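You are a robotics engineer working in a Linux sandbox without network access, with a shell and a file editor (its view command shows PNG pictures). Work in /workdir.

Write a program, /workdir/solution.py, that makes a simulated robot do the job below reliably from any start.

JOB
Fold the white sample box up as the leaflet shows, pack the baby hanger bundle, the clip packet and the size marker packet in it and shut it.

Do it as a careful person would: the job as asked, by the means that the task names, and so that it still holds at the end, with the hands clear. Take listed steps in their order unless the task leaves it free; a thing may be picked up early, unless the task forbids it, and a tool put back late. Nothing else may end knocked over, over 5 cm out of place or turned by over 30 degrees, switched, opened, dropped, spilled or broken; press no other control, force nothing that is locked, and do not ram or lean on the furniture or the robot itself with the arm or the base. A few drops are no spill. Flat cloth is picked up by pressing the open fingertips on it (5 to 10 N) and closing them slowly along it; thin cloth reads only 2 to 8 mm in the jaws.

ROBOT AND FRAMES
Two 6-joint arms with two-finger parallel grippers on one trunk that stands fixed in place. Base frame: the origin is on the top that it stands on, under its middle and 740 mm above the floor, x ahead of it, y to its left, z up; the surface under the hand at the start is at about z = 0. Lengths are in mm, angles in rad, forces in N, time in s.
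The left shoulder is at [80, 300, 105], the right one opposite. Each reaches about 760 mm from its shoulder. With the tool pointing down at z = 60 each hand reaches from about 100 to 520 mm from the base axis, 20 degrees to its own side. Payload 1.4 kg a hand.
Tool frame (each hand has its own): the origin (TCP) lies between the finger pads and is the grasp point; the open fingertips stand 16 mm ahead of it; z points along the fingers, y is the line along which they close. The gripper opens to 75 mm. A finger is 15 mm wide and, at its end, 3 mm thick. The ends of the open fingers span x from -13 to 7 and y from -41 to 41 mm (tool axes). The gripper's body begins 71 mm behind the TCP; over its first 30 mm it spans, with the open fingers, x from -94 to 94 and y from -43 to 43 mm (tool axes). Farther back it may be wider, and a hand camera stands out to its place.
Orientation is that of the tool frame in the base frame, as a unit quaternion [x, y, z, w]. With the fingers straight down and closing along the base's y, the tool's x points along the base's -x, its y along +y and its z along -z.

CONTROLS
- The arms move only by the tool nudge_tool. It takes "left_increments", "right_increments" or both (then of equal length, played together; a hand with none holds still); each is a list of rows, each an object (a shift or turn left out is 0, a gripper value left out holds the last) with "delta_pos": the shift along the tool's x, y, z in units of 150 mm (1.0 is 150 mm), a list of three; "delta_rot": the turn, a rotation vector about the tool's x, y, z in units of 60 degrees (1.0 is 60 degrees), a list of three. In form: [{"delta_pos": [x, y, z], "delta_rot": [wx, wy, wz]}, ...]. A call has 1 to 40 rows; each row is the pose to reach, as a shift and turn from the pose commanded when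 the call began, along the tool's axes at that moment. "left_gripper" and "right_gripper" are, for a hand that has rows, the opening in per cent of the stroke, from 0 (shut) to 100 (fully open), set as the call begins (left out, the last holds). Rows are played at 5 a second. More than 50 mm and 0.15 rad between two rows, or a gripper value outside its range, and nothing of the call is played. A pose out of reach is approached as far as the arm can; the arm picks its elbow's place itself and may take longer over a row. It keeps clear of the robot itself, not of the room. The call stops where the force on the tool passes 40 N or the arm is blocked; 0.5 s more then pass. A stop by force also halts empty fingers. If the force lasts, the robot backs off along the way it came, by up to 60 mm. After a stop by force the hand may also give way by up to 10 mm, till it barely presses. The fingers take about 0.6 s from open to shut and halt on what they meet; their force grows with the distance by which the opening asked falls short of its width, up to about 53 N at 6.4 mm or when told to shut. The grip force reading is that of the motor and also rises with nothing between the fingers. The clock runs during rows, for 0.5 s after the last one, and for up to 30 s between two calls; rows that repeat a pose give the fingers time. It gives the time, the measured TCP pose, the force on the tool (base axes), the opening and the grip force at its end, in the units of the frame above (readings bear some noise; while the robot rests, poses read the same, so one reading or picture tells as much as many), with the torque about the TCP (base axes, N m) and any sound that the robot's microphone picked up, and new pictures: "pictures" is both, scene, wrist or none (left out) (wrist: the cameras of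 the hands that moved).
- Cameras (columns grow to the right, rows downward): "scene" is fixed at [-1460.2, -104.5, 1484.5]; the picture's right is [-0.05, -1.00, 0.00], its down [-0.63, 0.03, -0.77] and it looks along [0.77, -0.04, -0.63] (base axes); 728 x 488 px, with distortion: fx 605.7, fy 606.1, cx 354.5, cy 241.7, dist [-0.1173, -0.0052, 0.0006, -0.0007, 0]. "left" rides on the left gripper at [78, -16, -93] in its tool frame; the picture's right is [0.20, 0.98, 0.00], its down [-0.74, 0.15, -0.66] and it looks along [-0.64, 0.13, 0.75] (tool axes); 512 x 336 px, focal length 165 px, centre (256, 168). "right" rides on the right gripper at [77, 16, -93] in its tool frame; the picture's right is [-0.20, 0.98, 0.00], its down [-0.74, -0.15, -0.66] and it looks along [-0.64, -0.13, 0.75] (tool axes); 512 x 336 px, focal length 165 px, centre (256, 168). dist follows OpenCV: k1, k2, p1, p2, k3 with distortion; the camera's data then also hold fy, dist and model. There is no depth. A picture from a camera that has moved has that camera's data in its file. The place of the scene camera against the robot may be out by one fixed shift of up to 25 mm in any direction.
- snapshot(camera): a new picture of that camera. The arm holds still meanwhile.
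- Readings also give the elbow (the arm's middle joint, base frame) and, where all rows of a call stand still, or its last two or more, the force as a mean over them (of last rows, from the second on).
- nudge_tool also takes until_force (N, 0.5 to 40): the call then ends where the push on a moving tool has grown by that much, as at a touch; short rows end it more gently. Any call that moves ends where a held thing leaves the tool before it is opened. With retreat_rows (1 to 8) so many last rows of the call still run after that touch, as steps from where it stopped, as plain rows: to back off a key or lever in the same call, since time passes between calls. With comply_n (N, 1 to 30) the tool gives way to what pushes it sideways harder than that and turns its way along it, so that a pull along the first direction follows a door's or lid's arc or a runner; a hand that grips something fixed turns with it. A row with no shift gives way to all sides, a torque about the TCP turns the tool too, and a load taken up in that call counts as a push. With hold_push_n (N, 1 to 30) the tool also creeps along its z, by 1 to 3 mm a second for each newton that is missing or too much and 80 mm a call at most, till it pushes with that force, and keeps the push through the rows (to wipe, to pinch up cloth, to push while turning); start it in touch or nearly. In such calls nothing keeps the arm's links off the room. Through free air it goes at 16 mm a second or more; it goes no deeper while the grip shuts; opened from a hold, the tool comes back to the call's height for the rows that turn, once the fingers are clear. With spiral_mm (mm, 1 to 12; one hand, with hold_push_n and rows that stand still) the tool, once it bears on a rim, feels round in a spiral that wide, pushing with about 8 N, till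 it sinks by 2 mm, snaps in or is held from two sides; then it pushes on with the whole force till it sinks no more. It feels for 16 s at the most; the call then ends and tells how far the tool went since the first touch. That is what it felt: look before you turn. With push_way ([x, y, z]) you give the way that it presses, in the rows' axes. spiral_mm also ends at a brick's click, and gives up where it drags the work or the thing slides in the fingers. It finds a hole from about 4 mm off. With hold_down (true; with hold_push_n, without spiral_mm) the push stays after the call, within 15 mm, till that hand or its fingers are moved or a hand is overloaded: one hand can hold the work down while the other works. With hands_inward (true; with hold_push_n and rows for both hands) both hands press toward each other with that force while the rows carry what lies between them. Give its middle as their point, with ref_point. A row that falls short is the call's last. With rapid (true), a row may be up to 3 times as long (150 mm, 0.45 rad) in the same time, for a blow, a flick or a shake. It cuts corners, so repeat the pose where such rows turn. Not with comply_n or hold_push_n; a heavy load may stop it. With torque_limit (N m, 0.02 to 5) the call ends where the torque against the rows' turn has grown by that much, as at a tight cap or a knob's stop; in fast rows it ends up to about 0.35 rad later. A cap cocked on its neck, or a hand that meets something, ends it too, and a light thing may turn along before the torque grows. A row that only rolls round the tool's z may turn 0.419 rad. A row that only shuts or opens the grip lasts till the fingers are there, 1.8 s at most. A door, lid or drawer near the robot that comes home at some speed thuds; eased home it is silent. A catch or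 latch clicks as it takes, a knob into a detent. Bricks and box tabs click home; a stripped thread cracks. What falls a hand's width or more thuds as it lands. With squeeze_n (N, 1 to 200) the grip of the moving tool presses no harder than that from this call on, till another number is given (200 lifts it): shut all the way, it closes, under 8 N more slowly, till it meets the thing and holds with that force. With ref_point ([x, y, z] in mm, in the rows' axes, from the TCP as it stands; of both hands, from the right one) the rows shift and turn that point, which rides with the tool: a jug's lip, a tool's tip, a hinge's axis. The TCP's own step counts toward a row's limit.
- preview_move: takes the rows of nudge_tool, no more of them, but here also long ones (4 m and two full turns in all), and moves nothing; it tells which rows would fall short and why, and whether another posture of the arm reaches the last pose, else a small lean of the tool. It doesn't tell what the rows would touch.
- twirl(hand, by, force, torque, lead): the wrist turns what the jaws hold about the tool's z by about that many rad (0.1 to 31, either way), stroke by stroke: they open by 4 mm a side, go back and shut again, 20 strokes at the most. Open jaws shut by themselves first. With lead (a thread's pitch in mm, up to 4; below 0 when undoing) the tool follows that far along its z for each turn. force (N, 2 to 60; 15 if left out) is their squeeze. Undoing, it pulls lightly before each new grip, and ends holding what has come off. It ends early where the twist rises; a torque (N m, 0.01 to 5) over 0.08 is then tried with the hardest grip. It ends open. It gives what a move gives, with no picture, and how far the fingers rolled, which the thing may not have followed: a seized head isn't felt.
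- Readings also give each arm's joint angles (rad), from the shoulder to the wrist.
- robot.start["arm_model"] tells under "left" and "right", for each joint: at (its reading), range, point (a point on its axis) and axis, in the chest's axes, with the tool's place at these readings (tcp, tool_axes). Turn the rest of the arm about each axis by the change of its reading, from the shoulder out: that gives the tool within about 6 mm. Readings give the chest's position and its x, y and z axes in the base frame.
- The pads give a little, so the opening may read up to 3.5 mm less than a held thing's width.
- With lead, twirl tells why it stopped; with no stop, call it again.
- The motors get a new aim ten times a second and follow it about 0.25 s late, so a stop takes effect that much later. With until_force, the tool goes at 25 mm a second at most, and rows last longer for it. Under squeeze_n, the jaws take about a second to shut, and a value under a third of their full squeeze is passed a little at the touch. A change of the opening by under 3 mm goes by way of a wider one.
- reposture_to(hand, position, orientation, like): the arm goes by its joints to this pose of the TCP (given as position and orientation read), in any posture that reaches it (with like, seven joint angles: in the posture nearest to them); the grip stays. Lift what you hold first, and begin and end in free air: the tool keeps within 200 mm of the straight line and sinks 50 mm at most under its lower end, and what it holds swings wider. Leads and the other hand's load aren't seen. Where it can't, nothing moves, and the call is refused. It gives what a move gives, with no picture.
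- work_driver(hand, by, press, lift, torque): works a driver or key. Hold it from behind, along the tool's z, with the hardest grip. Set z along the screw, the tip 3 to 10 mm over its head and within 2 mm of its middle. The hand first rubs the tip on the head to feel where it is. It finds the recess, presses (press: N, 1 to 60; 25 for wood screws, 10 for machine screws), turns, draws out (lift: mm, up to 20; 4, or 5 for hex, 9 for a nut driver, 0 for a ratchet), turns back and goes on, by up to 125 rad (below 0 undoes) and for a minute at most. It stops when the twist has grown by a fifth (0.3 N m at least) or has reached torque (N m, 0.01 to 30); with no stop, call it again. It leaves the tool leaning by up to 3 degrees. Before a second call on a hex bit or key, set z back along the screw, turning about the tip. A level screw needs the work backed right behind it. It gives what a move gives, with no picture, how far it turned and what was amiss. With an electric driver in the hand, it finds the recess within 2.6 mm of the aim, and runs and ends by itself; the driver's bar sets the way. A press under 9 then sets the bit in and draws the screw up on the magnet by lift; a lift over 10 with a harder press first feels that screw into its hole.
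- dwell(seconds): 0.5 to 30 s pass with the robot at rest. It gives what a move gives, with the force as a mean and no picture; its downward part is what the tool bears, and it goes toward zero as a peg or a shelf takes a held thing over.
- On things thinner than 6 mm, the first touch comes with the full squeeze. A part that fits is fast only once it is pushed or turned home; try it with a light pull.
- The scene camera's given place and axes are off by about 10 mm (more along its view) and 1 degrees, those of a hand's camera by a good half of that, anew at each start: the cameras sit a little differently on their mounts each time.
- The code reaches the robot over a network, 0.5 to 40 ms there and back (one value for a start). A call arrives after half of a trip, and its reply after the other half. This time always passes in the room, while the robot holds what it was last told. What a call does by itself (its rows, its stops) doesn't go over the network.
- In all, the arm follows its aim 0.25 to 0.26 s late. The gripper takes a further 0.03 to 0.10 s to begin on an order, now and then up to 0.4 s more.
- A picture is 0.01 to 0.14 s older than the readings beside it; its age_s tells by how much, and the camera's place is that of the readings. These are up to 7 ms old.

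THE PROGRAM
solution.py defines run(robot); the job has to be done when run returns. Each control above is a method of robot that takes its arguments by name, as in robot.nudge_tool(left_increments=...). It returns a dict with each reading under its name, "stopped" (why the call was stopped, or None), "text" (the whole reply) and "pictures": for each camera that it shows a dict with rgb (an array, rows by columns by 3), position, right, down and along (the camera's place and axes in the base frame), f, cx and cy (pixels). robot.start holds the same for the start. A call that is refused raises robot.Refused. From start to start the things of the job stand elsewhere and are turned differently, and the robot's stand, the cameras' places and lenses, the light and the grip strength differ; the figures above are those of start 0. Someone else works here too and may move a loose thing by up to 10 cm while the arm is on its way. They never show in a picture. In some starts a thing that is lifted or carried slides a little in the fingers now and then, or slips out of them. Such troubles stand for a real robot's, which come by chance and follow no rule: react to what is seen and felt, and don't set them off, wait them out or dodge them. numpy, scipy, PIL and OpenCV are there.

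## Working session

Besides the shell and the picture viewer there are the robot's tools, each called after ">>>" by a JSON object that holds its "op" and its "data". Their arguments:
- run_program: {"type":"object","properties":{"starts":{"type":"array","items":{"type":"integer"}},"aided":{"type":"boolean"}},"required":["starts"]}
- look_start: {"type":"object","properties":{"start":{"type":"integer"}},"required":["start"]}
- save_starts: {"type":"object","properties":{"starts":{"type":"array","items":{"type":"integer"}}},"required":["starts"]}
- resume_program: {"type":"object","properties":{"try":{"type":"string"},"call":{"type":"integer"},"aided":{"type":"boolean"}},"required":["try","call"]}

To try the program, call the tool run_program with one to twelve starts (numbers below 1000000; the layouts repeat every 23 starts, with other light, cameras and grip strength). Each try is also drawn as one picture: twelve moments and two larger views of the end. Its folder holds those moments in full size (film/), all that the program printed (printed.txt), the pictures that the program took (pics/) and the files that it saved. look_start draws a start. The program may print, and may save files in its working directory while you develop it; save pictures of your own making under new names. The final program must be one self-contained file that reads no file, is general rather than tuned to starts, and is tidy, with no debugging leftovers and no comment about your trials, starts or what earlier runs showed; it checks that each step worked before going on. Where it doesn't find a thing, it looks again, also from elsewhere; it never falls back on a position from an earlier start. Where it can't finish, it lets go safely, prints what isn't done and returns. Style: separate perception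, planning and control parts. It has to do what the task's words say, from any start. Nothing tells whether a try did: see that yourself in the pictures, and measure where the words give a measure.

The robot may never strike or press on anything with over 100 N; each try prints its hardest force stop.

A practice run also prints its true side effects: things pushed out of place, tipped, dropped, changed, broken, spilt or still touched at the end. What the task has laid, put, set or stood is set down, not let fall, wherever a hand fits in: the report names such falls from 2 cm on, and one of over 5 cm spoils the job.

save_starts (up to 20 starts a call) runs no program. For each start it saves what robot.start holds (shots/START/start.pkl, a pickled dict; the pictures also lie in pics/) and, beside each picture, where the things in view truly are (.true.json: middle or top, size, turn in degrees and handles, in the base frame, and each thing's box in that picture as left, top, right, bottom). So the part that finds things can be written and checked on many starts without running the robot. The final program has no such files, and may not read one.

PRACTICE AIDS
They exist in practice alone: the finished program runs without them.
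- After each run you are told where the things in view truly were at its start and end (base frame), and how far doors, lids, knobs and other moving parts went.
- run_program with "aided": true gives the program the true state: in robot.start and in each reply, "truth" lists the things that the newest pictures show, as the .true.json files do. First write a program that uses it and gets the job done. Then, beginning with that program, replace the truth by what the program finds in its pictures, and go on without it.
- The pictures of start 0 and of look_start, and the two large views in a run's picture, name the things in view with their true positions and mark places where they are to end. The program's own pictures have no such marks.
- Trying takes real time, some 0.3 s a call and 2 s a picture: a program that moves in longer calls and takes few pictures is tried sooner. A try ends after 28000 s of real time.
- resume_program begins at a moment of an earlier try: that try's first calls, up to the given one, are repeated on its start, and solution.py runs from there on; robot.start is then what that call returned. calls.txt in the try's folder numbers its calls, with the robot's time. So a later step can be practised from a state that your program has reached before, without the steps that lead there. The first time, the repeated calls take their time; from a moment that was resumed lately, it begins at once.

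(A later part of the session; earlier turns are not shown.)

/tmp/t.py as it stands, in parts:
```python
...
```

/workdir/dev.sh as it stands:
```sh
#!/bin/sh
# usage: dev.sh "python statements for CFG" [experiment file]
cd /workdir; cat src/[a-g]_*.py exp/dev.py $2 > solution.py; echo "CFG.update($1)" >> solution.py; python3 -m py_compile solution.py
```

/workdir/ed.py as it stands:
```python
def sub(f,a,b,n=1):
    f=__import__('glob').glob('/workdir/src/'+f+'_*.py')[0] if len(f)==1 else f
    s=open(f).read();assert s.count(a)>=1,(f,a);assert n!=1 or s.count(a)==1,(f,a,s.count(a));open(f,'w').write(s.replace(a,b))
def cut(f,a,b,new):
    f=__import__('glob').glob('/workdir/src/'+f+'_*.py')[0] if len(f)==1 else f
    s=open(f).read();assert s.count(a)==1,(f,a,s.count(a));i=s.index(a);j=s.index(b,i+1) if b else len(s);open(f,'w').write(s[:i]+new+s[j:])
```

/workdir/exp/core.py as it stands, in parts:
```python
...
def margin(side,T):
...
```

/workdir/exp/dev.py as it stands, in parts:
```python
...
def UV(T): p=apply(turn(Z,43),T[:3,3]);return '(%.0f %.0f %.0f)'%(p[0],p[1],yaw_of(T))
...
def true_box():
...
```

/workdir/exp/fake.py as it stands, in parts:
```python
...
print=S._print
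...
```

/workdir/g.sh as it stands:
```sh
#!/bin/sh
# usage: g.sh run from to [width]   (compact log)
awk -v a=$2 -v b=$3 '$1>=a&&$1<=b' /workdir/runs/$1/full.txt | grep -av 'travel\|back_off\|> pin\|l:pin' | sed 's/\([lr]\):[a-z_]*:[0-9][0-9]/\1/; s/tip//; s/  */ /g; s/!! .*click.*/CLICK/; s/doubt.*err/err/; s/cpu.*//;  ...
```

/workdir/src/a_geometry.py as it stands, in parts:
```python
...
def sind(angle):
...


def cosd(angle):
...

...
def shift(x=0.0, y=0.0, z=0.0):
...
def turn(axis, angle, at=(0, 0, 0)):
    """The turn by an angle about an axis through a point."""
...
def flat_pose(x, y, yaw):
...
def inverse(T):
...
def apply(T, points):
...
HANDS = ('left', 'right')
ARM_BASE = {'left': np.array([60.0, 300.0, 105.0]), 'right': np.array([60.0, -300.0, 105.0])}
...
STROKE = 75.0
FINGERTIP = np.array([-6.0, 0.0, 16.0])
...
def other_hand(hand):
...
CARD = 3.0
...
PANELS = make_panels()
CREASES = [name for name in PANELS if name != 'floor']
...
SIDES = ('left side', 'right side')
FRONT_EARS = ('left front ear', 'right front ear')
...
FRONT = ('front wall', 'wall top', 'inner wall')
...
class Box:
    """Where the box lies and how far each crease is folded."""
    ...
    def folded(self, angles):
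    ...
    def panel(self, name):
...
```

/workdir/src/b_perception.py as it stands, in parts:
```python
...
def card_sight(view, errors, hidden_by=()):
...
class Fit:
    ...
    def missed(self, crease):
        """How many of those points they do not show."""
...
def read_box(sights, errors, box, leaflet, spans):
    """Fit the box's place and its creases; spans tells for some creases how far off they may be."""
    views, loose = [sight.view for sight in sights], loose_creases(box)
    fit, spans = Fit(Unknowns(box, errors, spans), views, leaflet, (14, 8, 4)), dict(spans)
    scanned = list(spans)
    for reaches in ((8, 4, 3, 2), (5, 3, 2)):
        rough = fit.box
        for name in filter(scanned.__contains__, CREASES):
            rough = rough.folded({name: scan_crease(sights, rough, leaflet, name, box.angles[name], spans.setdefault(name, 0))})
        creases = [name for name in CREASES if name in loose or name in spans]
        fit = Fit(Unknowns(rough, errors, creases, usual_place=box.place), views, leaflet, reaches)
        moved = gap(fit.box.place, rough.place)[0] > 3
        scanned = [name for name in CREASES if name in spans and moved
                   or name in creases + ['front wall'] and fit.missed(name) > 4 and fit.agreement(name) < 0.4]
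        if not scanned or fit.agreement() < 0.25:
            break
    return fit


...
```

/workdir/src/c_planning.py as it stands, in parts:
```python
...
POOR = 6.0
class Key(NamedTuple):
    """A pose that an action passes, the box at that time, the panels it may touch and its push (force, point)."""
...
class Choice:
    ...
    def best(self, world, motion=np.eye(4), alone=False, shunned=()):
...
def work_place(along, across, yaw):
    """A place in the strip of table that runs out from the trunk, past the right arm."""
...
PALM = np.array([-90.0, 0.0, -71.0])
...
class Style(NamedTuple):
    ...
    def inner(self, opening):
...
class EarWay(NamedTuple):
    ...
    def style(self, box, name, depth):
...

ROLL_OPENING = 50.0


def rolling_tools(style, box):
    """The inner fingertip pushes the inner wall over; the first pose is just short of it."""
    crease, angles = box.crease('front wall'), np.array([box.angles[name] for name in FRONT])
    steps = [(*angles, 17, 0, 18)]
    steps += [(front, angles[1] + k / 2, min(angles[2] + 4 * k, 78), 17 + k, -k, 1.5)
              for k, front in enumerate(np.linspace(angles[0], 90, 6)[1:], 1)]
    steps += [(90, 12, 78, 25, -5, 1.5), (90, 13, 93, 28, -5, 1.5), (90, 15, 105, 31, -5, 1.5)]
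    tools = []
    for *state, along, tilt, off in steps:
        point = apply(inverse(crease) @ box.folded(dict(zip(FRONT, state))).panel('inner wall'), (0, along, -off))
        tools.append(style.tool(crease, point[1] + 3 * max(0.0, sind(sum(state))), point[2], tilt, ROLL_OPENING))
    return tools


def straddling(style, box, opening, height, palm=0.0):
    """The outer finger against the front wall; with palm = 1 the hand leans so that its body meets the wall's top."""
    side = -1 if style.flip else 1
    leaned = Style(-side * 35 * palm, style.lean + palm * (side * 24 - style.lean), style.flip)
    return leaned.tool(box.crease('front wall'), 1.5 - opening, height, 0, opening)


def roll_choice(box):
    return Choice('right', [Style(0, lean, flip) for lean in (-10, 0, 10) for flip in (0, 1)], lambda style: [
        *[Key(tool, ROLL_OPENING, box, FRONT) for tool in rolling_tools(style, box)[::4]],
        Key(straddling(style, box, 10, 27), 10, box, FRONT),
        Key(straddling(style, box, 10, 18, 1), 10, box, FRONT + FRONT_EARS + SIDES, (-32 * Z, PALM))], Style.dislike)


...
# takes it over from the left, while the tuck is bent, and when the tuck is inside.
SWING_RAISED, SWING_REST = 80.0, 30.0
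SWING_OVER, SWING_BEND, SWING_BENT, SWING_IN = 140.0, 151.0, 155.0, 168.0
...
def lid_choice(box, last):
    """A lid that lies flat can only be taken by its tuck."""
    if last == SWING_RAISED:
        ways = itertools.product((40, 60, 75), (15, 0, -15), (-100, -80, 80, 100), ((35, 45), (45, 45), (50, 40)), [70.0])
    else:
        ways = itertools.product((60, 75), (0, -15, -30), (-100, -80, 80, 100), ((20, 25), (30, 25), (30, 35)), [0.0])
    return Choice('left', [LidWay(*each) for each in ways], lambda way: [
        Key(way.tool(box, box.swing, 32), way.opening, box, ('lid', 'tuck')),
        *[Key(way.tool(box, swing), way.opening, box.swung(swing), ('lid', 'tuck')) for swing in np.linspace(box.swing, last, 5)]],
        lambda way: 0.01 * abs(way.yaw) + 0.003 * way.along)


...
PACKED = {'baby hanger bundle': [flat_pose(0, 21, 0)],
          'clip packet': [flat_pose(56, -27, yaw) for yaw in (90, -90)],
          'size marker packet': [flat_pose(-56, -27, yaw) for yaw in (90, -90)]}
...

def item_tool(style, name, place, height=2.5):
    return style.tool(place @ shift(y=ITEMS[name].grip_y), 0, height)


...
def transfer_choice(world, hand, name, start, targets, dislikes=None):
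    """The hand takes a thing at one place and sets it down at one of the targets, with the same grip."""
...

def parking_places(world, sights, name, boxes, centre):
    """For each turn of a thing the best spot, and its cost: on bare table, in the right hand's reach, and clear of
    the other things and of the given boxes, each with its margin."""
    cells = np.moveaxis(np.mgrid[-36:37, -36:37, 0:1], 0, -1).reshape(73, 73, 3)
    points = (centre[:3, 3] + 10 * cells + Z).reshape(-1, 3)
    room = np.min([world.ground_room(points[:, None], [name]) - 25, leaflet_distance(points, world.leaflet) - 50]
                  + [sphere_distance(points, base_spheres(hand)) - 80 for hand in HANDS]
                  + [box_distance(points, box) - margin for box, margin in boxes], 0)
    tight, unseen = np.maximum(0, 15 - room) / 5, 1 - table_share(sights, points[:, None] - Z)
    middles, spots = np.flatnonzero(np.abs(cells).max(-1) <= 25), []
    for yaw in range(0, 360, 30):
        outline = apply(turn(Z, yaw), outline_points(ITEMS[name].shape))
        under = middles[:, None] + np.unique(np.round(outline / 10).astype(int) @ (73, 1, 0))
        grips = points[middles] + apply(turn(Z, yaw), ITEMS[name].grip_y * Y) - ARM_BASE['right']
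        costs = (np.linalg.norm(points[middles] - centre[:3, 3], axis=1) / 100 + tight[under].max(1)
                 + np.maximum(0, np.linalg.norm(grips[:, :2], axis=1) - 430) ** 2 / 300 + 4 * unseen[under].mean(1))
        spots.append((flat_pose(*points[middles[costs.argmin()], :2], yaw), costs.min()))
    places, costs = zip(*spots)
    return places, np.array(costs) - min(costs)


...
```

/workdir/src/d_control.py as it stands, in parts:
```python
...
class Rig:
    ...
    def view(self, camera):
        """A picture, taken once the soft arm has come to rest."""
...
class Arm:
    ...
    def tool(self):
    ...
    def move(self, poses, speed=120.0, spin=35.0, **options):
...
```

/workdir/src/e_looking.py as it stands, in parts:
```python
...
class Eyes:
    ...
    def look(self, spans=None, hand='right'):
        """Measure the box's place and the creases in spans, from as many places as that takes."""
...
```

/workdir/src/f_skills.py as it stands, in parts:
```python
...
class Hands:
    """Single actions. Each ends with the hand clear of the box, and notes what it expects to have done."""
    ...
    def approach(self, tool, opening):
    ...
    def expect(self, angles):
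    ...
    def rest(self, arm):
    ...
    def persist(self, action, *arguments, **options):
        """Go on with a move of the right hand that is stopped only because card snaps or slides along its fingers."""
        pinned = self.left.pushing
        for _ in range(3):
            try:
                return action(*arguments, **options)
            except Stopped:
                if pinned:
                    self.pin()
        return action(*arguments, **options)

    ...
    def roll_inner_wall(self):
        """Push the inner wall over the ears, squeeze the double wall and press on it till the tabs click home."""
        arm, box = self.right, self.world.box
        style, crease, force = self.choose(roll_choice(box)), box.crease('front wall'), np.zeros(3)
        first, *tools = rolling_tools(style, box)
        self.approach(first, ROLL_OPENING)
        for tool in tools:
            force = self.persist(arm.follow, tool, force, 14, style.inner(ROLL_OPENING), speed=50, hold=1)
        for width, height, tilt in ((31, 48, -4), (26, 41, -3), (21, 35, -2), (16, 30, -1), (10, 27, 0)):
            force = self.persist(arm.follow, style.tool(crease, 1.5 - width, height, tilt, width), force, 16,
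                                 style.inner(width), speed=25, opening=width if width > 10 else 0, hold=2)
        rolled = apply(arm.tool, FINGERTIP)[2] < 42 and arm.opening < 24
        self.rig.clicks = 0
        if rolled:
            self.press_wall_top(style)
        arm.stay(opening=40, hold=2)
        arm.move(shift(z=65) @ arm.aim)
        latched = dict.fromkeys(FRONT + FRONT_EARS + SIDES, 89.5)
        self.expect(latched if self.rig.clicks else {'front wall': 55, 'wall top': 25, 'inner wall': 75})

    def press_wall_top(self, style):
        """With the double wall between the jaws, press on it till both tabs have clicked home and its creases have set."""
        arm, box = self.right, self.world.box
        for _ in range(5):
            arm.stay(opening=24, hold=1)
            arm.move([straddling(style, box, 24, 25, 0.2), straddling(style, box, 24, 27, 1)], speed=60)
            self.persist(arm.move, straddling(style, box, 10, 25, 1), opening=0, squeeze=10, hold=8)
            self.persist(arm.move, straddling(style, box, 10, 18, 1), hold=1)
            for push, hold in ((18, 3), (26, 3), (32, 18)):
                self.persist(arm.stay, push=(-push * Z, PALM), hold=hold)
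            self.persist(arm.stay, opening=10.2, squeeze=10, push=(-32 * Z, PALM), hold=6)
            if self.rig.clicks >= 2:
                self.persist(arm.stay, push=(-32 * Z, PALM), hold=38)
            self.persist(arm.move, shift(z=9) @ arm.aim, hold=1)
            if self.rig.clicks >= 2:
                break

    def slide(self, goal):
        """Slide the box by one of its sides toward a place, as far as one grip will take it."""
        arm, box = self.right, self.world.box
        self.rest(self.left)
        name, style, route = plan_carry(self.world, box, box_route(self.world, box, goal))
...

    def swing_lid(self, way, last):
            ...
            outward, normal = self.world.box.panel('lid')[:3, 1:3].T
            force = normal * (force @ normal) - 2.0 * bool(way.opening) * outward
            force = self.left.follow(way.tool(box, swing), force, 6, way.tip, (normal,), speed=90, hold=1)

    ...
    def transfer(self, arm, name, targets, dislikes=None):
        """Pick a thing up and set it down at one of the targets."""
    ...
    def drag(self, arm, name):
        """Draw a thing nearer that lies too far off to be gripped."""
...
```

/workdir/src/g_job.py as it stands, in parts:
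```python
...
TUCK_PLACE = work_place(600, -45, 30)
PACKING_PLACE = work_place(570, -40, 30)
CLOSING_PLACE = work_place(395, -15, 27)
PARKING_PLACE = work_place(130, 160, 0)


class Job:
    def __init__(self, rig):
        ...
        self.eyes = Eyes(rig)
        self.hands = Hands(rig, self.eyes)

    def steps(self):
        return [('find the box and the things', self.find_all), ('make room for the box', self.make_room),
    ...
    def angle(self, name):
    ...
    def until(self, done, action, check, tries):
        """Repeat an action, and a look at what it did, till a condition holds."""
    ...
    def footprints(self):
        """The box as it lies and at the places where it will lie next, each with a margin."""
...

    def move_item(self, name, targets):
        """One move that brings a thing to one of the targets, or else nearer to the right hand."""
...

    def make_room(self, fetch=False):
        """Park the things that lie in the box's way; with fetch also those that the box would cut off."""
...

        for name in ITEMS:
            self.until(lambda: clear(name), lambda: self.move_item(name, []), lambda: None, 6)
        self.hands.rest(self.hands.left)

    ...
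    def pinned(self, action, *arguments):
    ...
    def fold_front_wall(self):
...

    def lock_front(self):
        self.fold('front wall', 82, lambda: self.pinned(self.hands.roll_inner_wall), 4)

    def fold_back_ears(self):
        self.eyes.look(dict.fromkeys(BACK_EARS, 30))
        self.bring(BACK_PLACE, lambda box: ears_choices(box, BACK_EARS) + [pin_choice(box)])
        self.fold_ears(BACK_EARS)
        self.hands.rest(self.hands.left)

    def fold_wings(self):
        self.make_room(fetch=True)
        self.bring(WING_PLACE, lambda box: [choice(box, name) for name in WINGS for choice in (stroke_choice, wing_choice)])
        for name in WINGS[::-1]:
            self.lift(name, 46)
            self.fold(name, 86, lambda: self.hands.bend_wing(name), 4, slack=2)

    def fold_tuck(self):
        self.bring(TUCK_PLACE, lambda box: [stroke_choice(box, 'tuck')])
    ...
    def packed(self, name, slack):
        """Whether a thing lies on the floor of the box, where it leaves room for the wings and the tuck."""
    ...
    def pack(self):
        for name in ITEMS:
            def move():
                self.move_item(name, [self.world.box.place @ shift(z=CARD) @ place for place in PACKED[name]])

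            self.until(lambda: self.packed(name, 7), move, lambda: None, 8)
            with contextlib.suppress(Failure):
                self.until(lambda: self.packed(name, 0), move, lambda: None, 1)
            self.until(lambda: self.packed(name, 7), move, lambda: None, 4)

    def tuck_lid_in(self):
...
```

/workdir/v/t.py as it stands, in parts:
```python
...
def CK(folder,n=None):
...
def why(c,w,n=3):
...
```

```bash
cd /workdir && python3 - <<'E'
from ed import *
sub('c',"ways = itertools.product((40, 60, 75), (15, 0, -15), (-100, -80, 80, 100), ((35, 45), (45, 45), (50, 40)), [70.0])",
"ways = itertools.product((40, 60), (15, 0, -15), (-100, -80, 80, 100), ((45, 20), (45, 0), (40, -10)), [64.0])")
sub('c',"ways = itertools.product((60, 75), (0, -15, -30), (-100, -80, 80, 100), ((20, 25), (30, 25), (30, 35)), [0.0])",
"ways = itertools.product((45, 60, 75), (0, -15), (-100, -80, 80, 100), ((15, 25), (25, 25), (30, 35)), [0.0])")
sub('c',"lambda way: 0.01 * abs(way.yaw) + 0.003 * way.along)","lambda way: 0.01 * abs(way.yaw) + 0.003 * way.along - 0.01 * way.pitches[1] + 0.4)")
sub('c',"SWING_RAISED, SWING_REST = 80.0, 30.0","SWING_RAISED, SWING_REST = 84.0, 30.0")
sub('g',"PACKING_PLACE = work_place(570, -40, 30)","PACKING_PLACE = work_place(535, -35, 30)")
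sub('g',"CLOSING_PLACE = work_place(395, -15, 27)","CLOSING_PLACE = work_place(440, -20, 27)")
sub('f',"2.0 * bool(way.opening) * outward","bool(way.opening) * np.interp(swing, (45, 80), (2, 3)) * outward")
sub('c',"""def item_tool(style""","""def packed_places(box, name):
    return [box.place @ shift(z=CARD) @ place for place in PACKED[name]]


def item_tool(style""")
sub('c',"""def parking_places(world, sights, name, boxes, centre):
    \"\"\"For each turn of a thing the best spot, and its cost: on bare table, in the right hand's reach, and clear of
    the other things and of the given boxes, each with its margin.\"\"\"
""","""def packing_cost(world, name, start, box):
    \"\"\"How hard it is for the right hand to bring a thing from a place into a box.\"\"\"
    world = copy.copy(world)
    world.box = box
    return transfer_choice(world, 'right', name, start, packed_places(box, name)).best(world, alone=True)[0]


def parking_places(world, sights, name, boxes, centre, packing_box):
    \"\"\"For each turn of a thing the best spot, and its cost: on bare table, clear of the other things and of the
    given boxes, each with its margin, and such that it can be packed from there.\"\"\"
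""")
sub('c',"""        spots.append((flat_pose(*points[middles[costs.argmin()], :2], yaw), costs.min()))
""","""        place = flat_pose(*points[middles[costs.argmin()], :2], yaw)
        spots.append((place, costs.min() + min(packing_cost(world, name, place, packing_box), 2 * POOR) / 4))
""")
cut('g','    def move_item(self','    def make_room','''    def move_item(self, name, packing=False):
        """One move that brings a thing into the box, or else to a spot from which the right hand can do that."""
        world, arms = self.world, self.rig.arms
        start, box = world.items[name], world.box if packing else Box(PACKING_PLACE, READY)
        if packing and packing_cost(world, name, start, box) < POOR + 3 * self.moves.count(name):
            self.hands.rest(arms['left'])
            return self.hands.transfer(arms['right'], name, packed_places(box, name))
        self.moves += [name] * packing
        sights = [card_sight(view, world.errors) for view in self.eyes.surveyed if view.hand]
        spots = parking_places(world, sights, name, self.footprints(), PARKING_PLACE, box)
        costs = {hand: transfer_choice(world, hand, name, start, *spots).best(world, alone=True)[0] for hand in HANDS}
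        hand = min(HANDS, key=lambda each: min(costs[each], 2 * POOR) + np.linalg.norm(start[:3, 3] - ARM_BASE[each]) / 50)
        self.hands.rest(arms[other_hand(hand)])
        if costs[hand] < 2 * POOR:
            return self.hands.transfer(arms[hand], name, *spots)
        return self.hands.drag(arms[hand], name)

''')
sub('g',"self.move_item(name, [])","self.move_item(name)")
sub('g',"""            def move():
                self.move_item(name, [self.world.box.place @ shift(z=CARD) @ place for place in PACKED[name]])

            self.until(lambda: self.packed(name, 7), move, lambda: None, 8)
            with contextlib.suppress(Failure):
                self.until(lambda: self.packed(name, 0), move, lambda: None, 1)
            self.until(lambda: self.packed(name, 7), move, lambda: None, 4)
""","""            for slack, tries in ((7, 8), (0, 1), (7, 4)):
                with contextlib.suppress(*[Failure] * (not slack)):
                    self.until(lambda: self.packed(name, slack), lambda: self.move_item(name, True), lambda: None, tries)
""")
sub('g',"""        self.hands = Hands(rig, self.eyes)
""","""        self.hands = Hands(rig, self.eyes)
        self.moves = []
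""")
sub('g',"""PARKING_PLACE = work_place(130, 160, 0)
""","""PARKING_PLACE = work_place(130, 160, 0)
READY = dict.fromkeys(CREASES, 90.0) | {'back wall': SWING_REST, 'lid': 0.0}
""")
E
./g.sh 068_start0 440 560 90 | head -90
```

```text
442 read [439, 442] agree 0.88/377 err(0.6 -0.1 -0.8) wt15+10 iw73-10 
442 > roll_inner_wall
442 choice 0.1 S(0, 0, 0)
446 r46 [2 -141 68] e[3 -7 0]2d F[0 -8 3] g49.9 fw=55 iw=76
447 r46 [1 -126 69] e[2 -4 2]1d F[1 -7 2] g49.9 fw=66 iw=78
448 r46 [1 -113 67] e[1 -2 1]1d F[0 -6 2] g49.9 fw=76 wt=17 iw=83
449 r46 [0 -102 64] e[1 -1 2]1d F[0 -7 3] g49.9 fw=84 iw=86
450 r46 [0 -88 58] e[0 3 -1]1d F[0 -5 3] g49.8 wt=19 iw=91 lfe=89 rfe=89
451 r46 [-1 -82 63] e[-1 7 -3]2d F[-1 1 -2] g49.9 fw=75 wt=18 iw=89
452 r46 [-1 -87 60] e[0 1 2]0d F[-1 -5 2] g49.8 fw=71 iw=94
453 r46 [-1 -83 54] e[0 4 5]1d F[-1 -3 5] g49.9 fw=76 wt=19 iw=96 ls=88 lfe=96 rs=88 rfe=9
454 r48 [-1 -87 54] e[-1 -8 5]2d F[-2 -4 6] g31.3 fw=80 iw=105 ls=90 lfe=90 rs=90 rfe=89
455 r48 [-1 -86 53] e[0 -6 12]2d F[-1 -4 13] g28.8 fw=81 wt=12 iw=113
456 r48 [0 -81 34] e[1 2 -3]0d F[-3 -2 7] g21.2 fw=90 wt=26 iw=128 rs=88
457 r48 [0 -84 33] e[0 0 0]0d F[0 1 2] g16.8 wt=35 iw=127
457 choice 1.2 ((85, 185), 35)
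459 r48 [-1 -84 31] e[0 1 0]0d F[1 3 7] g16.3 
460 r48 [-1 -88 29] e[0 0 1]0d F[-1 -1 10] g8.4 wt=55 iw=124 rfe=90
460 > press_wall_top 
461 r63 [-1 -82 23] e[-1 6 -5]1d F[0 2 1] g24.7 wt=40 iw=118
462 r64 [13 -83 32] e[-10 -5 3]3d F[-2 -1 4] g24.1 (491 -90 53) wt=36 iw=120
463 r65 [17 -87 31] e[-6 -1 4]2d F[-1 7 1] g15.0 wt=42 iw=126
464 r66 [18 -87 30] e[-6 -1 11]2d F[-2 0 12] g14.5 wt=44
465 r68 [19 -86 27] e[-5 -1 7]1d F[-2 2 25] g13.4 wt=49 iw=124
466 r68 [19 -83 23] e[-5 2 3]1d F[0 1 30] g12.4 (492 -89 53) wt=50
467 r68 [19 -83 22] e[-4 1 3]1d F[-1 2 33] g11.5 wt=54 iw=122
468 r69 [20 -83 22] e[-4 1 3]1d F[-2 2 33] g11.2 wt=55
469 r72 [18 -87 31] e[-5 -2 2]2d F[-1 1 -3] g11.2 (492 -89 53) t1
470 r63 [19 -83 32] e[-4 2 3]1d F[-1 0 1] g24.2 (492 -89 53) fw=89 wt=43 iw=112
471 r64 [18 -84 36] e[-6 -5 7]3d F[-1 1 4] g24.2 (491 -90 53) wt=40 iw=115
472 r65 [21 -87 32] e[-3 -2 6]2d F[-1 5 0] g12.9 fw=90 wt=48 iw=124
473 r66 [22 -87 32] e[-3 -2 12]2d F[-3 0 9] g12.5 wt=49
474 r68 [23 -87 29] e[-2 -1 10]2d F[-1 3 23] g11.7 wt=52 iw=122
475 r68 [23 -84 25] e[-1 1 6]1d F[-2 1 29] g11.4 wt=54
476 r68 [23 -84 25] e[-1 1 5]2d F[-1 2 34] g10.5 wt=57 iw=121
477 r69 [24 -85 24] e[-1 0 4]2d F[-1 1 33] g10.5 wt=67 iw=113 bw=-2
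478 r72 [22 -88 33] e[-2 -2 4]2d F[-1 1 -3] g10.6 (491 -90 53) t1 wt=60 iw=117 bw=0
479 r63 [23 -84 34] e[-2 2 6]1d F[-2 2 -2] g23.9 (491 -90 53) fw=88 wt=50 iw=105 ls=89
480 r64 [19 -84 35] e[-6 -5 6]3d F[-1 1 4] g24.3 (491 -91 53) wt=48 iw=108
481 r65 [23 -89 31] e[-3 -3 5]1d F[0 6 0] g10.5 fw=90 wt=56 iw=121
482 r66 [23 -88 31] e[-2 -3 11]2d F[-3 0 7] g10.3 wt=58
483 r68 [24 -86 28] e[-2 0 9]2d F[-3 0 23] g8.9 wt=60 iw=120
484 r68 [24 -85 25] e[-2 1 5]2d F[-4 -2 28] g9.0 
485 r68 [25 -85 25] e[-1 1 5]2d F[-5 -1 35] g9.0 wt=61 iw=119
486 r69 [25 -84 24] e[-1 2 4]2d F[-2 3 34] g12.0 wt=70 iw=106
487 r72 [24 -88 33] e[-2 -2 4]2d F[-1 0 -4] g10.6 (491 -91 53) t1 wt=64 iw=114
488 r63 [24 -84 35] e[-2 2 6]1d F[-2 2 -3] g24.0 (491 -91 53) fw=88 wt=52 iw=102
489 r64 [20 -84 36] e[-5 -5 7]2d F[-1 0 4] g24.1 wt=50 iw=105
490 r65 [23 -89 33] e[-3 -3 6]2d F[0 5 0] g10.0 fw=90 wt=57 iw=120
491 r66 [23 -88 32] e[-2 -2 13]2d F[-2 1 6] g9.7 wt=59
492 r68 [24 -87 30] e[-2 -1 11]3d F[-6 0 25] g8.6 wt=60
493 r68 [25 -85 27] e[-2 1 7]3d F[-5 -1 27] g8.6 
494 r68 [25 -84 26] e[-1 1 7]3d F[-5 0 35] g8.6 wt=61 iw=119
495 r69 [25 -84 25] e[-1 2 6]2d F[-3 0 36] g12.1 wt=70 iw=105
496 r72 [24 -88 34] e[-2 -2 5]2d F[-1 1 -3] g10.6 (491 -91 53) t1 wt=65 iw=113
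497 r63 [24 -85 35] e[-2 1 7]2d F[-3 1 -2] g24.0 (491 -91 53) fw=88 wt=54 iw=103
498 r64 [23 -84 36] e[-5 -5 8]2d F[-1 1 5] g23.8 (490 -92 52) wt=51
499 r65 [25 -89 33] e[-2 -3 6]2d F[-1 5 0] g9.8 fw=90 wt=58 iw=120
500 r66 [26 -89 32] e[-2 -3 13]2d F[-2 0 7] g9.6 wt=59
501 r68 [27 -88 31] e[-1 -2 11]3d F[-5 1 23] g8.7 
502 r68 [27 -85 27] e[-1 1 7]3d F[-5 0 29] g8.7 
503 r68 [27 -85 27] e[-1 1 7]3d F[-3 1 34] g8.7 wt=61 iw=119
504 r69 [28 -82 24] e[0 4 5]2d F[-3 2 34] g17.4 fw=89 wt=83 iw=84
505 r72 [25 -87 34] e[0 0 0]0d F[0 1 0] g13.7 (492 -92 53) t1 wt=65 iw=108
505 choice 1.2 ((85, 185), 35)
507 r72 [25 -89 33] e[-1 -4 4]2d F[-4 -1 4] g9.4 
508 r54 [27 -89 32] e[0 -4 4]1d F[-2 -2 1] g40.3 fw=88 wt=56 iw=96
509 r55 [27 -92 99] e[0 -7 6]2d F[-1 0 -3] g40.7 fw=52 wt=42 iw=74 lfe=88 rfe=88
511 read [511] agree 0.80/133 err(1.0 0.6 -0.7) wt42-16 iw74+13 
514 read [511, 514] agree 0.77/235 err(1.4 1.4 -0.6) wt42-16 iw74+15 
514 > roll_inner_wall
514 choice 0.0 S(0, 0, 0)
518 r46 [1 -130 61] e[1 -2 -3]0d F[0 -7 1] g50.1 wt=43
519 r46 [1 -117 65] e[1 1 0]1d F[0 -5 1] g50.1 
520 r46 [0 -108 65] e[0 1 0]1d F[0 -7 0] g50.1 
521 r46 [0 -99 64] e[0 0 2]1d F[0 -6 1] g50.1 fw=54 rfe=90
522 r46 [0 -94 62] e[0 -3 4]1d F[-1 -7 3] g50.1 fw=59 lfe=93 rfe=96
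523 r46 [0 -93 63] e[0 -4 -3]1d F[0 -2 -2] g50.1 
524 r46 [0 -91 63] e[0 -5 5]2d F[-1 -5 5] g50.2 
525 r46 [1 -92 61] e[0 -6 11]2d F[-1 -4 9] g50.3 wt=45 ls=90 lfe=91 rs=90 rfe=95
526 r48 [1 -89 61] e[0 -12 13]4d F[-3 -5 14] g30.9 wt=43 iw=76 lfe=93 rfe=96
527 r48 [1 -84 59] e[0 -4 17]3d F[-5 -3 22] g25.6 wt=40 iw=79 lfe=95 rfe=97
528 r48 [0 -82 58] e[0 -1 22]2d F[-5 -3 27] g20.7 wt=38 iw=81 lfe=96
529 r48 [0 -80 55] e[0 4 24]1d F[-6 0 29] g15.7 fw=60 rfe=98
530 r48 [0 -75 55] e[0 11 26]1d F[-5 2 30] g0.0 wt=37 iw=82
531 r54 [1 -96 62] e[0 -8 33]5d F[-3 0 17] g40.0 
532 r55 [2 -91 99] e[2 -4 6]2d F[-1 4 -2] g40.0 fw=52 iw=76 ls=89 lfe=89 rs=88 rfe=88
534 read [534] agree 0.92/134 err(1.4 -0.9 -0.5) fw52+3 wt38-12 iw76+11 lfe89-3 
537 read [534, 537] agree 0.87/255 err(0.7 0.7 -0.4) wt38-12 iw76+11 lfe89-3 
537 > roll_inner_wall
```

```bash
cd /workdir && for s in 1 3 4 6 13 15 20; do n=$(grep -a -m1 "click" runs/068_start$s/full.txt | cut -d' ' -f1); p=$(grep -a -m1 "> press_wall_top" runs/068_start$s/full.txt | cut -d' ' -f1); echo "-- $s first press $p"; ./g.sh 068_start$s $((n-4)) $((n+2)) 90 | grep -av choice | sed 's/(.*)//; s/e\[[^]]*\][0-9]*d//'; done
```

```text
-- 1 first press 487
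518 r66 [-15 -90 27]  F[6 -1 10] g9.3 
519 r68 [-16 -89 25]  F[4 3 25] g9.4 wt=61 iw=119
520 r68 [-17 -87 21]  F[5 2 29] g9.4 wt=63 iw=117
521 r68 [-17 -87 19]  F[4 1 34] g9.4 wt=79 iw=101 ls=89 rs=89
522 CLICK
522 r69 [-17 -87 17]  F[3 1 34] g11.1 wt=89 iw=91
523 r71 [-17 -87 17]  F[2 3 34] g11.1 
524 r72 [-17 -89 28]  F[1 -1 -2] g9.5 wt=86 iw=94
-- 3 first press 455
458 r65 [-23 -87 27]  F[0 7 0] g13.0  wt=48 iw=123
459 r66 [-22 -89 25]  F[7 -2 8] g10.8  wt=54 iw=122
460 r68 [-23 -88 20]  F[6 0 24] g9.8  wt=58 iw=120
461 r68 [-23 -87 15]  F[4 1 29] g9.4 wt=60
462 CLICK
462 r68 [-23 -87 12]  F[4 0 33] g9.7 wt=81 iw=100 bw=-1 ls=89
463 r69 [-23 -87 10]  F[2 1 32] g10.9 wt=90 iw=90
464 r71 [-23 -87 10]  F[2 0 32] g10.9 
-- 4 first press 453
456 r65 [-19 -84 27]  F[1 6 1] g14.3  wt=47 iw=123 rs=88
457 r66 [-19 -86 26]  F[4 2 6] g11.6 wt=53
458 r68 [-21 -85 22]  F[3 3 21] g10.8 wt=57 iw=120
459 r68 [-22 -85 18]  F[2 2 29] g9.9 wt=60 iw=119
460 CLICK
460 r68 [-22 -86 16]  F[3 2 34] g10.4 wt=80 iw=100 bw=-1 ls=89
461 r69 [-21 -86 14]  F[2 3 33] g10.6  t1 wt=91 iw=90 l=2 rs=89
462 r71 [-22 -86 14]  F[3 3 33] g10.5 
-- 6 first press 471
504 r66 [22 -88 26]  F[-2 -1 10] g9.0 wt=60
505 r68 [22 -86 22]  F[-1 1 25] g9.0 wt=62 iw=117
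506 r68 [21 -85 17]  F[-1 1 30] g9.1 wt=65 iw=115
507 r68 [21 -85 16]  F[-1 2 33] g9.2 wt=72 iw=108
508 CLICK
508 r69 [22 -85 15]  F[-1 1 33] g10.2 wt=84 iw=97 bw=-1
509 r71 [22 -85 14]  F[0 2 33] g10.1 wt=88 iw=92
510 r72 [23 -88 28]  F[-1 3 0] g10.4  t1
-- 13 first press 476
490 r65 [22 -88 26]  F[-1 6 2] g8.9 fw=90 wt=59 iw=120
491 r66 [21 -88 25]  F[-2 0 12] g8.9 
492 r68 [21 -85 21]  F[-1 1 27] g9.0 wt=65 iw=115
493 r68 [22 -84 18]  F[-1 0 31] g9.0 wt=67 iw=112
494 CLICK
494 r68 [21 -84 16]  F[-1 1 36] g9.2 wt=80 iw=100 rs=89
495 r69 [22 -84 15]  F[0 2 35] g9.8 wt=88 iw=93 bw=-1
496 r71 [21 -88 22]  F[1 1 6] g9.8 wt=91 iw=90
-- 15 first press 624
650 r66 [20 -88 25]  F[-1 -1 8] g8.7 
651 r68 [20 -85 21]  F[-2 0 25] g8.7 wt=63 iw=116
652 r68 [20 -84 17]  F[0 1 29] g8.8 wt=68 iw=112
653 r68 [20 -84 16]  F[0 2 35] g9.0 wt=71 iw=109
654 CLICK
654 r69 [20 -84 15]  F[-1 2 33] g9.9 wt=87 iw=94 bw=-1
655 r71 [21 -84 15]  F[-2 1 35] g9.9 wt=91 iw=89 rs=89
656 r72 [22 -88 27]  F[0 2 -4] g10.5  t1 wt=90
-- 20 first press 465
479 r65 [27 -88 26]  F[-1 5 -1] g9.1 fw=90 wt=60 iw=120
480 r66 [27 -88 25]  F[-1 0 8] g9.1 
481 r68 [27 -87 22]  F[0 2 23] g9.2 wt=63 iw=116
482 r68 [27 -84 16]  F[-1 1 28] g9.2 wt=67 iw=113
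483 CLICK
483 r68 [27 -84 14]  F[-1 0 34] g9.1 wt=80 iw=100
484 r69 [26 -84 14]  F[0 3 33] g10.4 wt=87 iw=94
485 r71 [27 -84 14]  F[-1 3 34] g10.5 wt=91 iw=89
```

```bash
cd /workdir && for s in 0 17 1 3 6 13 15 20; do echo "-- $s: land z $(grep -a 'r:land' runs/068_start$s/full.txt | head -12 | tail -6| sed 's/.*tip\[[^ ]* [^ ]* \([^]]*\)\].*/\1/' | tr '\n' ' ')"; p=$(grep -a -m1 "> press_wall_top" runs/068_start$s/full.txt | cut -d' ' -f1);  ./g.sh 068_start$s $((p+1)) $((p+30)) 90 | grep -a "r64\|r68" | sed 's/(.*)//; s/^[0-9]* r6.//; s/ *[a-z]*=[-0-9]*//g; s/[0-9]d//' | awk 'NR%4==1||NR%4==0{printf "%s |", $0} END{print ""}'; done
```

```text
-- 0: land z 4 11 4 3 5 3 
 [13 -83 32] e[-10 -5 3] F[-2 -1 4] g24.1 | [19 -83 22] e[-4 1 3] F[-1 2 33] g11.5 | [18 -84 36] e[-6 -5 7] F[-1 1 4] g24.2 | [23 -84 25] e[-1 1 5] F[-1 2 34] g10.5 | [19 -84 35] e[-6 -5 6] F[-1 1 4] g24.3 | [25 -85 25] e[-1 1 5] F[-5 -1 35] g9.0 | [20 -84 36] e[-5 -5 7] F[-1 0 4] g24.1 |
-- 17: land z 1 3 3 5 3 3 
 [4 -80 24] e[-16 -3 -4] F[-2 0 2] g24.6  | [4 -83 14] e[-13 0 -6] F[-4 2 33] g12.9 | [7 -82 28] e[-9 -5 0] F[-2 0 3] g24.0 | [8 -84 16] e[-9 -1 -3] F[-2 2 34] g9.7 | [10 -83 29] e[-8 -6 0] F[-1 0 4] g24.4 | [11 -84 17] e[-6 -1 -2] F[0 2 35] g9.2 |
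-- 1: land z 2 2 4 4 7 5 
 [-8 -81 24] e[16 2 -5] F[-1 5 -2] g24.2  | [-10 -81 18] e[10 9 -2] F[2 3 37] g21.2 | [-12 -82 31] e[8 2 3] F[-2 6 0] g23.8 | [-15 -84 21] e[6 7 1] F[4 0 37] g15.7 | [-13 -83 31] e[8 1 2] F[-1 5 1] g24.4 | [-16 -86 19] e[5 5 0] F[3 2 36] g12.3 | [-12 -83 30] e[8 1 2] F[-2 5 0] g24.2 |
-- 3: land z 2 2 4 3 3 4 
 [-20 -81 27] e[13 2 -1] F[0 4 0] g23.8 | [-23 -87 12] e[8 3 -7] F[4 0 33] g9.7 |
-- 6: land z 3 4 4 4 11 4 
 [16 -82 31] e[-10 -2 2] F[-1 0 2] g24.5 | [21 -85 19] e[-6 2 -1] F[-3 2 33] g9.1 | [20 -83 34] e[-6 -2 5] F[-1 1 3] g24.0 | [23 -85 20] e[-3 2 0] F[-3 1 32] g8.5  | [23 -83 29] e[-3 -3 1] F[-1 1 3] g21.9 | [23 -85 18] e[-4 2 -2] F[0 3 34] g9.1 |
-- 13: land z 3 3 4 4 8 5 
 [17 -81 29] e[-11 0 0] F[-2 1 3] g24.0 | [21 -84 19] e[-7 4 0] F[-2 0 36] g8.7  | [21 -82 26] e[-7 0 -2] F[-2 1 2] g24.0 | [21 -84 16] e[-6 4 -4] F[-1 1 36] g9.2 |
-- 15: land z 4 3 2 2 2 3 
 [17 -81 26] e[-9 -3 -3] F[-1 0 3] g24.4  | [17 -84 16] e[-10 1 -3] F[-3 0 36] g9.0 | [20 -82 27] e[-5 -4 -1] F[-1 -1 3] g24.1 | [21 -84 18] e[-4 1 -2] F[-4 2 35] g8.6 | [19 -82 26] e[-6 -4 -2] F[-1 -1 3] g23.8 | [20 -84 16] e[-5 1 -3] F[0 2 35] g9.0 |
-- 20: land z 3 4 3 3 4 4 
 [19 -80 22] e[-15 0 -6] F[-2 0 3] g24.3 | [19 -84 12] e[-15 3 -7] F[-2 1 36] g8.3 | [27 -81 25] e[-6 -1 -3] F[-1 -1 3] g23.9 | [27 -84 14] e[-7 3 -5] F[-1 0 34] g9.1 |
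```

```bash
cd /workdir
python3 - <<'E'
from ed import *
cut('c','def rolling_tools','def straddling','''def rolling_tools(style, box):
    """The inner fingertip pushes the inner wall over; the first pose is just short of it."""
    crease, angles = box.crease('front wall'), np.array([box.angles[name] for name in FRONT])
    if angles.sum() > 150:
        return righting_tools(style, box)
    steps = [(*angles, 17, 0, 18)]
    steps += [(front, angles[1] + k / 2, min(angles[2] + 4 * k, 78), 17 + k, -k, 1.5)
              for k, front in enumerate(np.linspace(angles[0], 90, 6)[1:], 1)]
    steps += [(90, 12, 78, 25, -5, 1.5), (90, 13, 93, 28, -5, 1.5), (90, 15, 105, 31, -5, 1.5)]
    tools = []
    for *state, along, tilt, off in steps:
        point = apply(inverse(crease) @ box.folded(dict(zip(FRONT, state))).panel('inner wall'), (0, along, -off))
        tools.append(style.tool(crease, point[1] + 3 * max(0.0, sind(sum(state))), point[2], tilt, ROLL_OPENING))
    return tools


def righting_tools(style, box):
    """Where the inner wall already hangs inward, the outer fingertip stands the front wall up instead."""
    crease, now, tools = box.crease('front wall'), box.angles['front wall'], []
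    steps = [(now, 55, 22, -36)] + [(front, 47, 1.5, -36) for front in np.linspace(now, 91, 4)] + [(91, 45, 1.5, -22)]
    for front, radius, off, tilt in steps:
        y, z = apply(turn(X, front), (0, radius, -off))[1:]
        tools.append(style.tool(crease, y - ROLL_OPENING * cosd(tilt), z - ROLL_OPENING * sind(tilt), tilt, ROLL_OPENING))
    return tools


''')
sub('c',"""        *[Key(tool, ROLL_OPENING, box, FRONT) for tool in rolling_tools(style, box)[::4]],""",
"""        *[Key(tool, ROLL_OPENING, box, FRONT) for tool in rolling_tools(style, box)[::2]],""")
sub('c',"FRONT + FRONT_EARS + SIDES, (-32 * Z, PALM))]","FRONT + FRONT_EARS + SIDES, (-30 * Z, PALM - 70 * X))]")
sub('c',"""ROLL_OPENING = 50.0
""","""ROLL_OPENING, DOUBLE_WALL = 50.0, 9.5
LATCHED = dict.fromkeys(FRONT + FRONT_EARS + SIDES, 89.5)
""")
cut('f','        rolled = apply(arm.tool','    def slide(self','''        self.rig.clicks = 0
        if apply(arm.tool, FINGERTIP)[2] < 48 and 5 < arm.opening < 24:
            self.press_wall_top(style)
        self.persist(arm.stay, opening=40, hold=2)
        arm.move(shift(z=65) @ arm.aim)
        self.expect(LATCHED if self.rig.clicks else {'front wall': 55, 'wall top': 35, 'inner wall': 75})

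    def press_wall_top(self, style):
        """With the double wall between the jaws, the gripper's body presses on it till both tabs have clicked home and
        its creases have set. The pads would take the load by their friction, so they hold it lightly and are levered up."""
        arm, box, asked = self.right, self.world.box, DOUBLE_WALL - 1.4
        for _ in range(7):
            self.persist(arm.stay, opening=24, hold=1)
            self.persist(arm.move, [straddling(style, box, 24, 25, 0.2), straddling(style, box, 24, 25, 1)], speed=60)
            self.persist(arm.move, straddling(style, box, 10, 22, 1), opening=asked, hold=6)
            for force, lever, hold in ((18, 0, 2), (27, 20, 3), (30, 45, 6), (30, 70, 10)):
                if self.rig.clicks < 2:
                    self.persist(arm.stay, push=(-force * Z, PALM - lever * X), hold=hold)
            asked = np.clip(asked + np.clip(DOUBLE_WALL - arm.opening, -0.6, 0.6), 6.5, 9.0)
            if self.rig.clicks >= 2:
                self.persist(arm.stay, opening=13, push=(-30 * Z, PALM - 20 * X), hold=38)
            elif arm.opening < DOUBLE_WALL:
                self.persist(arm.stay, squeeze=3, push=(-30 * Z, PALM - 45 * X), hold=10)
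            self.persist(arm.move, shift(z=9) @ arm.aim, hold=1)
            if self.rig.clicks >= 2:
                break

''')
sub('f',"""        for _ in range(3):
            try:
                return action(*arguments, **options)
""","""        for _ in range(5):
            try:
                return action(*arguments, **options)
""")
cut('g','    def lock_front(self','    def fold_back_ears','''    def lock_front(self):
        """The tabs are heard to click home, and the front wall is then seen to stay up."""
        def roll():
            if self.angle('front wall') < 30:
                self.fold_front_wall()
            self.pinned(self.hands.roll_inner_wall)

        def check():
            clicked = self.world.box.locked
            self.eyes.look({'front wall': 60} | ({} if clicked else {'inner wall': 45}))
            if self.angle('front wall') > (68 if clicked else 82):
                self.hands.expect(LATCHED)
                self.eyes.look()

        self.until(lambda: self.world.box.locked, roll, check, 4)

''')
sub('b',"or name in creases + ['front wall'] and fit.missed(name)","or name in creases + ['front wall'] * (not box.locked) and fit.missed(name)")
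E
./dev.sh "last=12"; grep -ah "wt=\|iw=" runs/068_start*/full.txt >/dev/null; for s in 0 1 3 4 6 13 15 17 20; do n=$(grep -a -m1 "> roll_inner_wall" runs/068_start$s/full.txt | cut -d' ' -f1); cat v/h.py - > v/t.py <<E
w,ck=CK('068_start$s',$n);print($s,[round(w.box.angles[n]) for n in FRONT],[round(true_box().angles[n]) for n in FRONT],'%.1f'%roll_choice(w.box).best(w)[0],'retry %.1f'%roll_choice(w.box.folded(dict(zip(FRONT,(52,40,75))))).best(w)[0])
E
OPENBLAS_NUM_THREADS=1 python3 v/t.py; done
```

```text
0 [50, 8, 46] [51, 1, 51] 0.2 retry 3000.0
1 [49, 8, 49] [47, 1, 56] 0.3 retry 3000.0
3 [48, 8, 49] [50, 1, 53] 0.2 retry 3000.0
4 [46, 8, 58] [47, 1, 64] 0.1 retry 3000.0
6 [45, 8, 59] [46, 0, 66] 0.0 retry 3000.0
13 [47, 8, 58] [46, 0, 66] 0.1 retry 3000.0
15 [43, 8, 63] [44, 7, 61] 0.1 retry 3000.0
17 [47, 8, 49] [48, 1, 53] 0.0 retry 3000.0
20 [47, 8, 57] [48, 11, 54] 0.2 retry 3000.0
```

```bash
cd /workdir && python3 - <<'E'
from ed import *
cut('c','def rolling_tools','def straddling','''def rolling(box):
    """Where the inner fingertip goes to roll the inner wall over, as (y, z, tilt, opening) at the front wall's crease.
    It pushes that wall, unless it already hangs inward; then the outer finger first stands the front wall up."""
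    crease, angles, path = box.crease('front wall'), np.array([box.angles[name] for name in FRONT]), []
    if angles.sum() > 150:
        for front, off in [(angles[0], 14)] + [(front, 0) for front in np.linspace(angles[0], 91, 4)]:
            y, z = apply(turn(X, front), (0, PANELS['front wall'].length, -CARD / 2))[1:]
            path.append((y + off - 2 - STROKE * cosd(12), z - 12 + STROKE * sind(12), -12, STROKE))
        path += [(-56, 64, -15, 60), (-45, 61, -15, 48), (-37, 55, -10, 39)]
    else:
        steps = [(*angles, 17, 0, 18)]
        steps += [(front, angles[1] + k / 2, min(angles[2] + 4 * k, 78), 17 + k, -k, 1.5)
                  for k, front in enumerate(np.linspace(angles[0], 90, 6)[1:], 1)]
        steps += [(90, 12, 78, 25, -5, 1.5), (90, 13, 93, 28, -5, 1.5), (90, 15, 105, 31, -5, 1.5)]
        for *state, along, tilt, off in steps:
            y, z = apply(inverse(crease) @ box.folded(dict(zip(FRONT, state))).panel('inner wall'), (0, along, -off))[1:]
            path.append((y + 3 * max(0.0, sind(sum(state))), z, tilt, 50))
    return path + [(-29.5, 48, -4, 31), (-24.5, 41, -3, 26), (-19.5, 35, -2, 21), (-14.5, 30, -1, 16), (-8.5, 27, 0, 10)]


''')
sub('c',"""        *[Key(tool, ROLL_OPENING, box, FRONT) for tool in rolling_tools(style, box)[::2]],
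        Key(straddling(style, box, 10, 27), 10, box, FRONT),
""","""        *[Key(style.tool(box.crease('front wall'), *step), step[-1], box, FRONT) for step in rolling(box)[::3]],
""")
sub('c',"ROLL_OPENING, DOUBLE_WALL = 50.0, 9.5","DOUBLE_WALL = 9.5")
cut('f','        first, *tools = rolling_tools','        self.rig.clicks = 0','''        first, *steps = rolling(box)
        self.approach(shift(z=30 * (first[-1] == STROKE)) @ style.tool(crease, *first), first[-1])
        for before, step in zip([first] + steps, [first] * (first[-1] == STROKE) + steps):
            pass
''')
cut('f','        first, *steps = rolling(box)','        self.rig.clicks = 0','''        first, *steps = rolling(box)
        self.approach(shift(z=30) @ style.tool(crease, *first), first[-1])
        arm.move(style.tool(crease, *first), speed=60)
        for *place, width in steps:
            jaws = {'speed': 50} if abs(width - arm.opening) < 2 else {'speed': 25, 'opening': width * (width > 10)}
            force = self.persist(arm.follow, style.tool(crease, *place, width), force, 15, style.inner(width), hold=2, **jaws)
''')
E
./dev.sh "last=12";  cat v/h.py - > v/t.py <<'E'
import subprocess
for s in (0,1,4,15,17):
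    n=int(subprocess.getoutput(f'grep -a -m1 "> roll_inner_wall" /workdir/runs/068_start{s}/full.txt').split()[0])
    w,ck=CK(f'068_start{s}',n);print(s,UV(w.box.place),'%.1f'%roll_choice(w.box).best(w)[0],'retry %.1f'%roll_choice(w.box.folded(dict(zip(FRONT,(52,40,75))))).best(w)[0])
b=w.box.folded(dict(zip(FRONT,(52,40,75))));print(np.array(rolling(b)));why(roll_choice(b),w,1)
E
OPENBLAS_NUM_THREADS=1 python3 v/t.py
```

```text
0 (485 -95 50) 0.2 retry 0.9
1 (494 -93 50) 0.2 retry 0.9
4 (485 -79 48) 0.1 retry 0.5
15 (495 -89 49) 0.0 retry 0.4
17 (485 -80 51) 0.0 retry 0.2
[[-24.3  48.5 -12.   75. ]
 [-38.3  48.5 -12.   75. ]
 [-49.4  55.7 -12.   75. ]
 [-61.8  60.2 -12.   75. ]
 [-74.9  61.8 -12.   75. ]
 [-56.   64.  -15.   60. ]
 [-45.   61.  -15.   48. ]
 [-37.   55.  -10.   39. ]
 [-29.5  48.   -4.   31. ]
 [-24.5  41.   -3.   26. ]
 [-19.5  35.   -2.   21. ]
 [-14.5  30.   -1.   16. ]
 [ -8.5  27.    0.   10. ]]
Style(along=0, lean=10, flip=1) cost [0.  0.  0.1 0.  0.  0. ] margin [10. 12.  7. 24. 30. 23.]
    q [-25.  26.  85.  81.  13. -76.] clear [36, 39, 37, 31, 28, 20] own [176. 169. 165. 170. 159. 172.]
```

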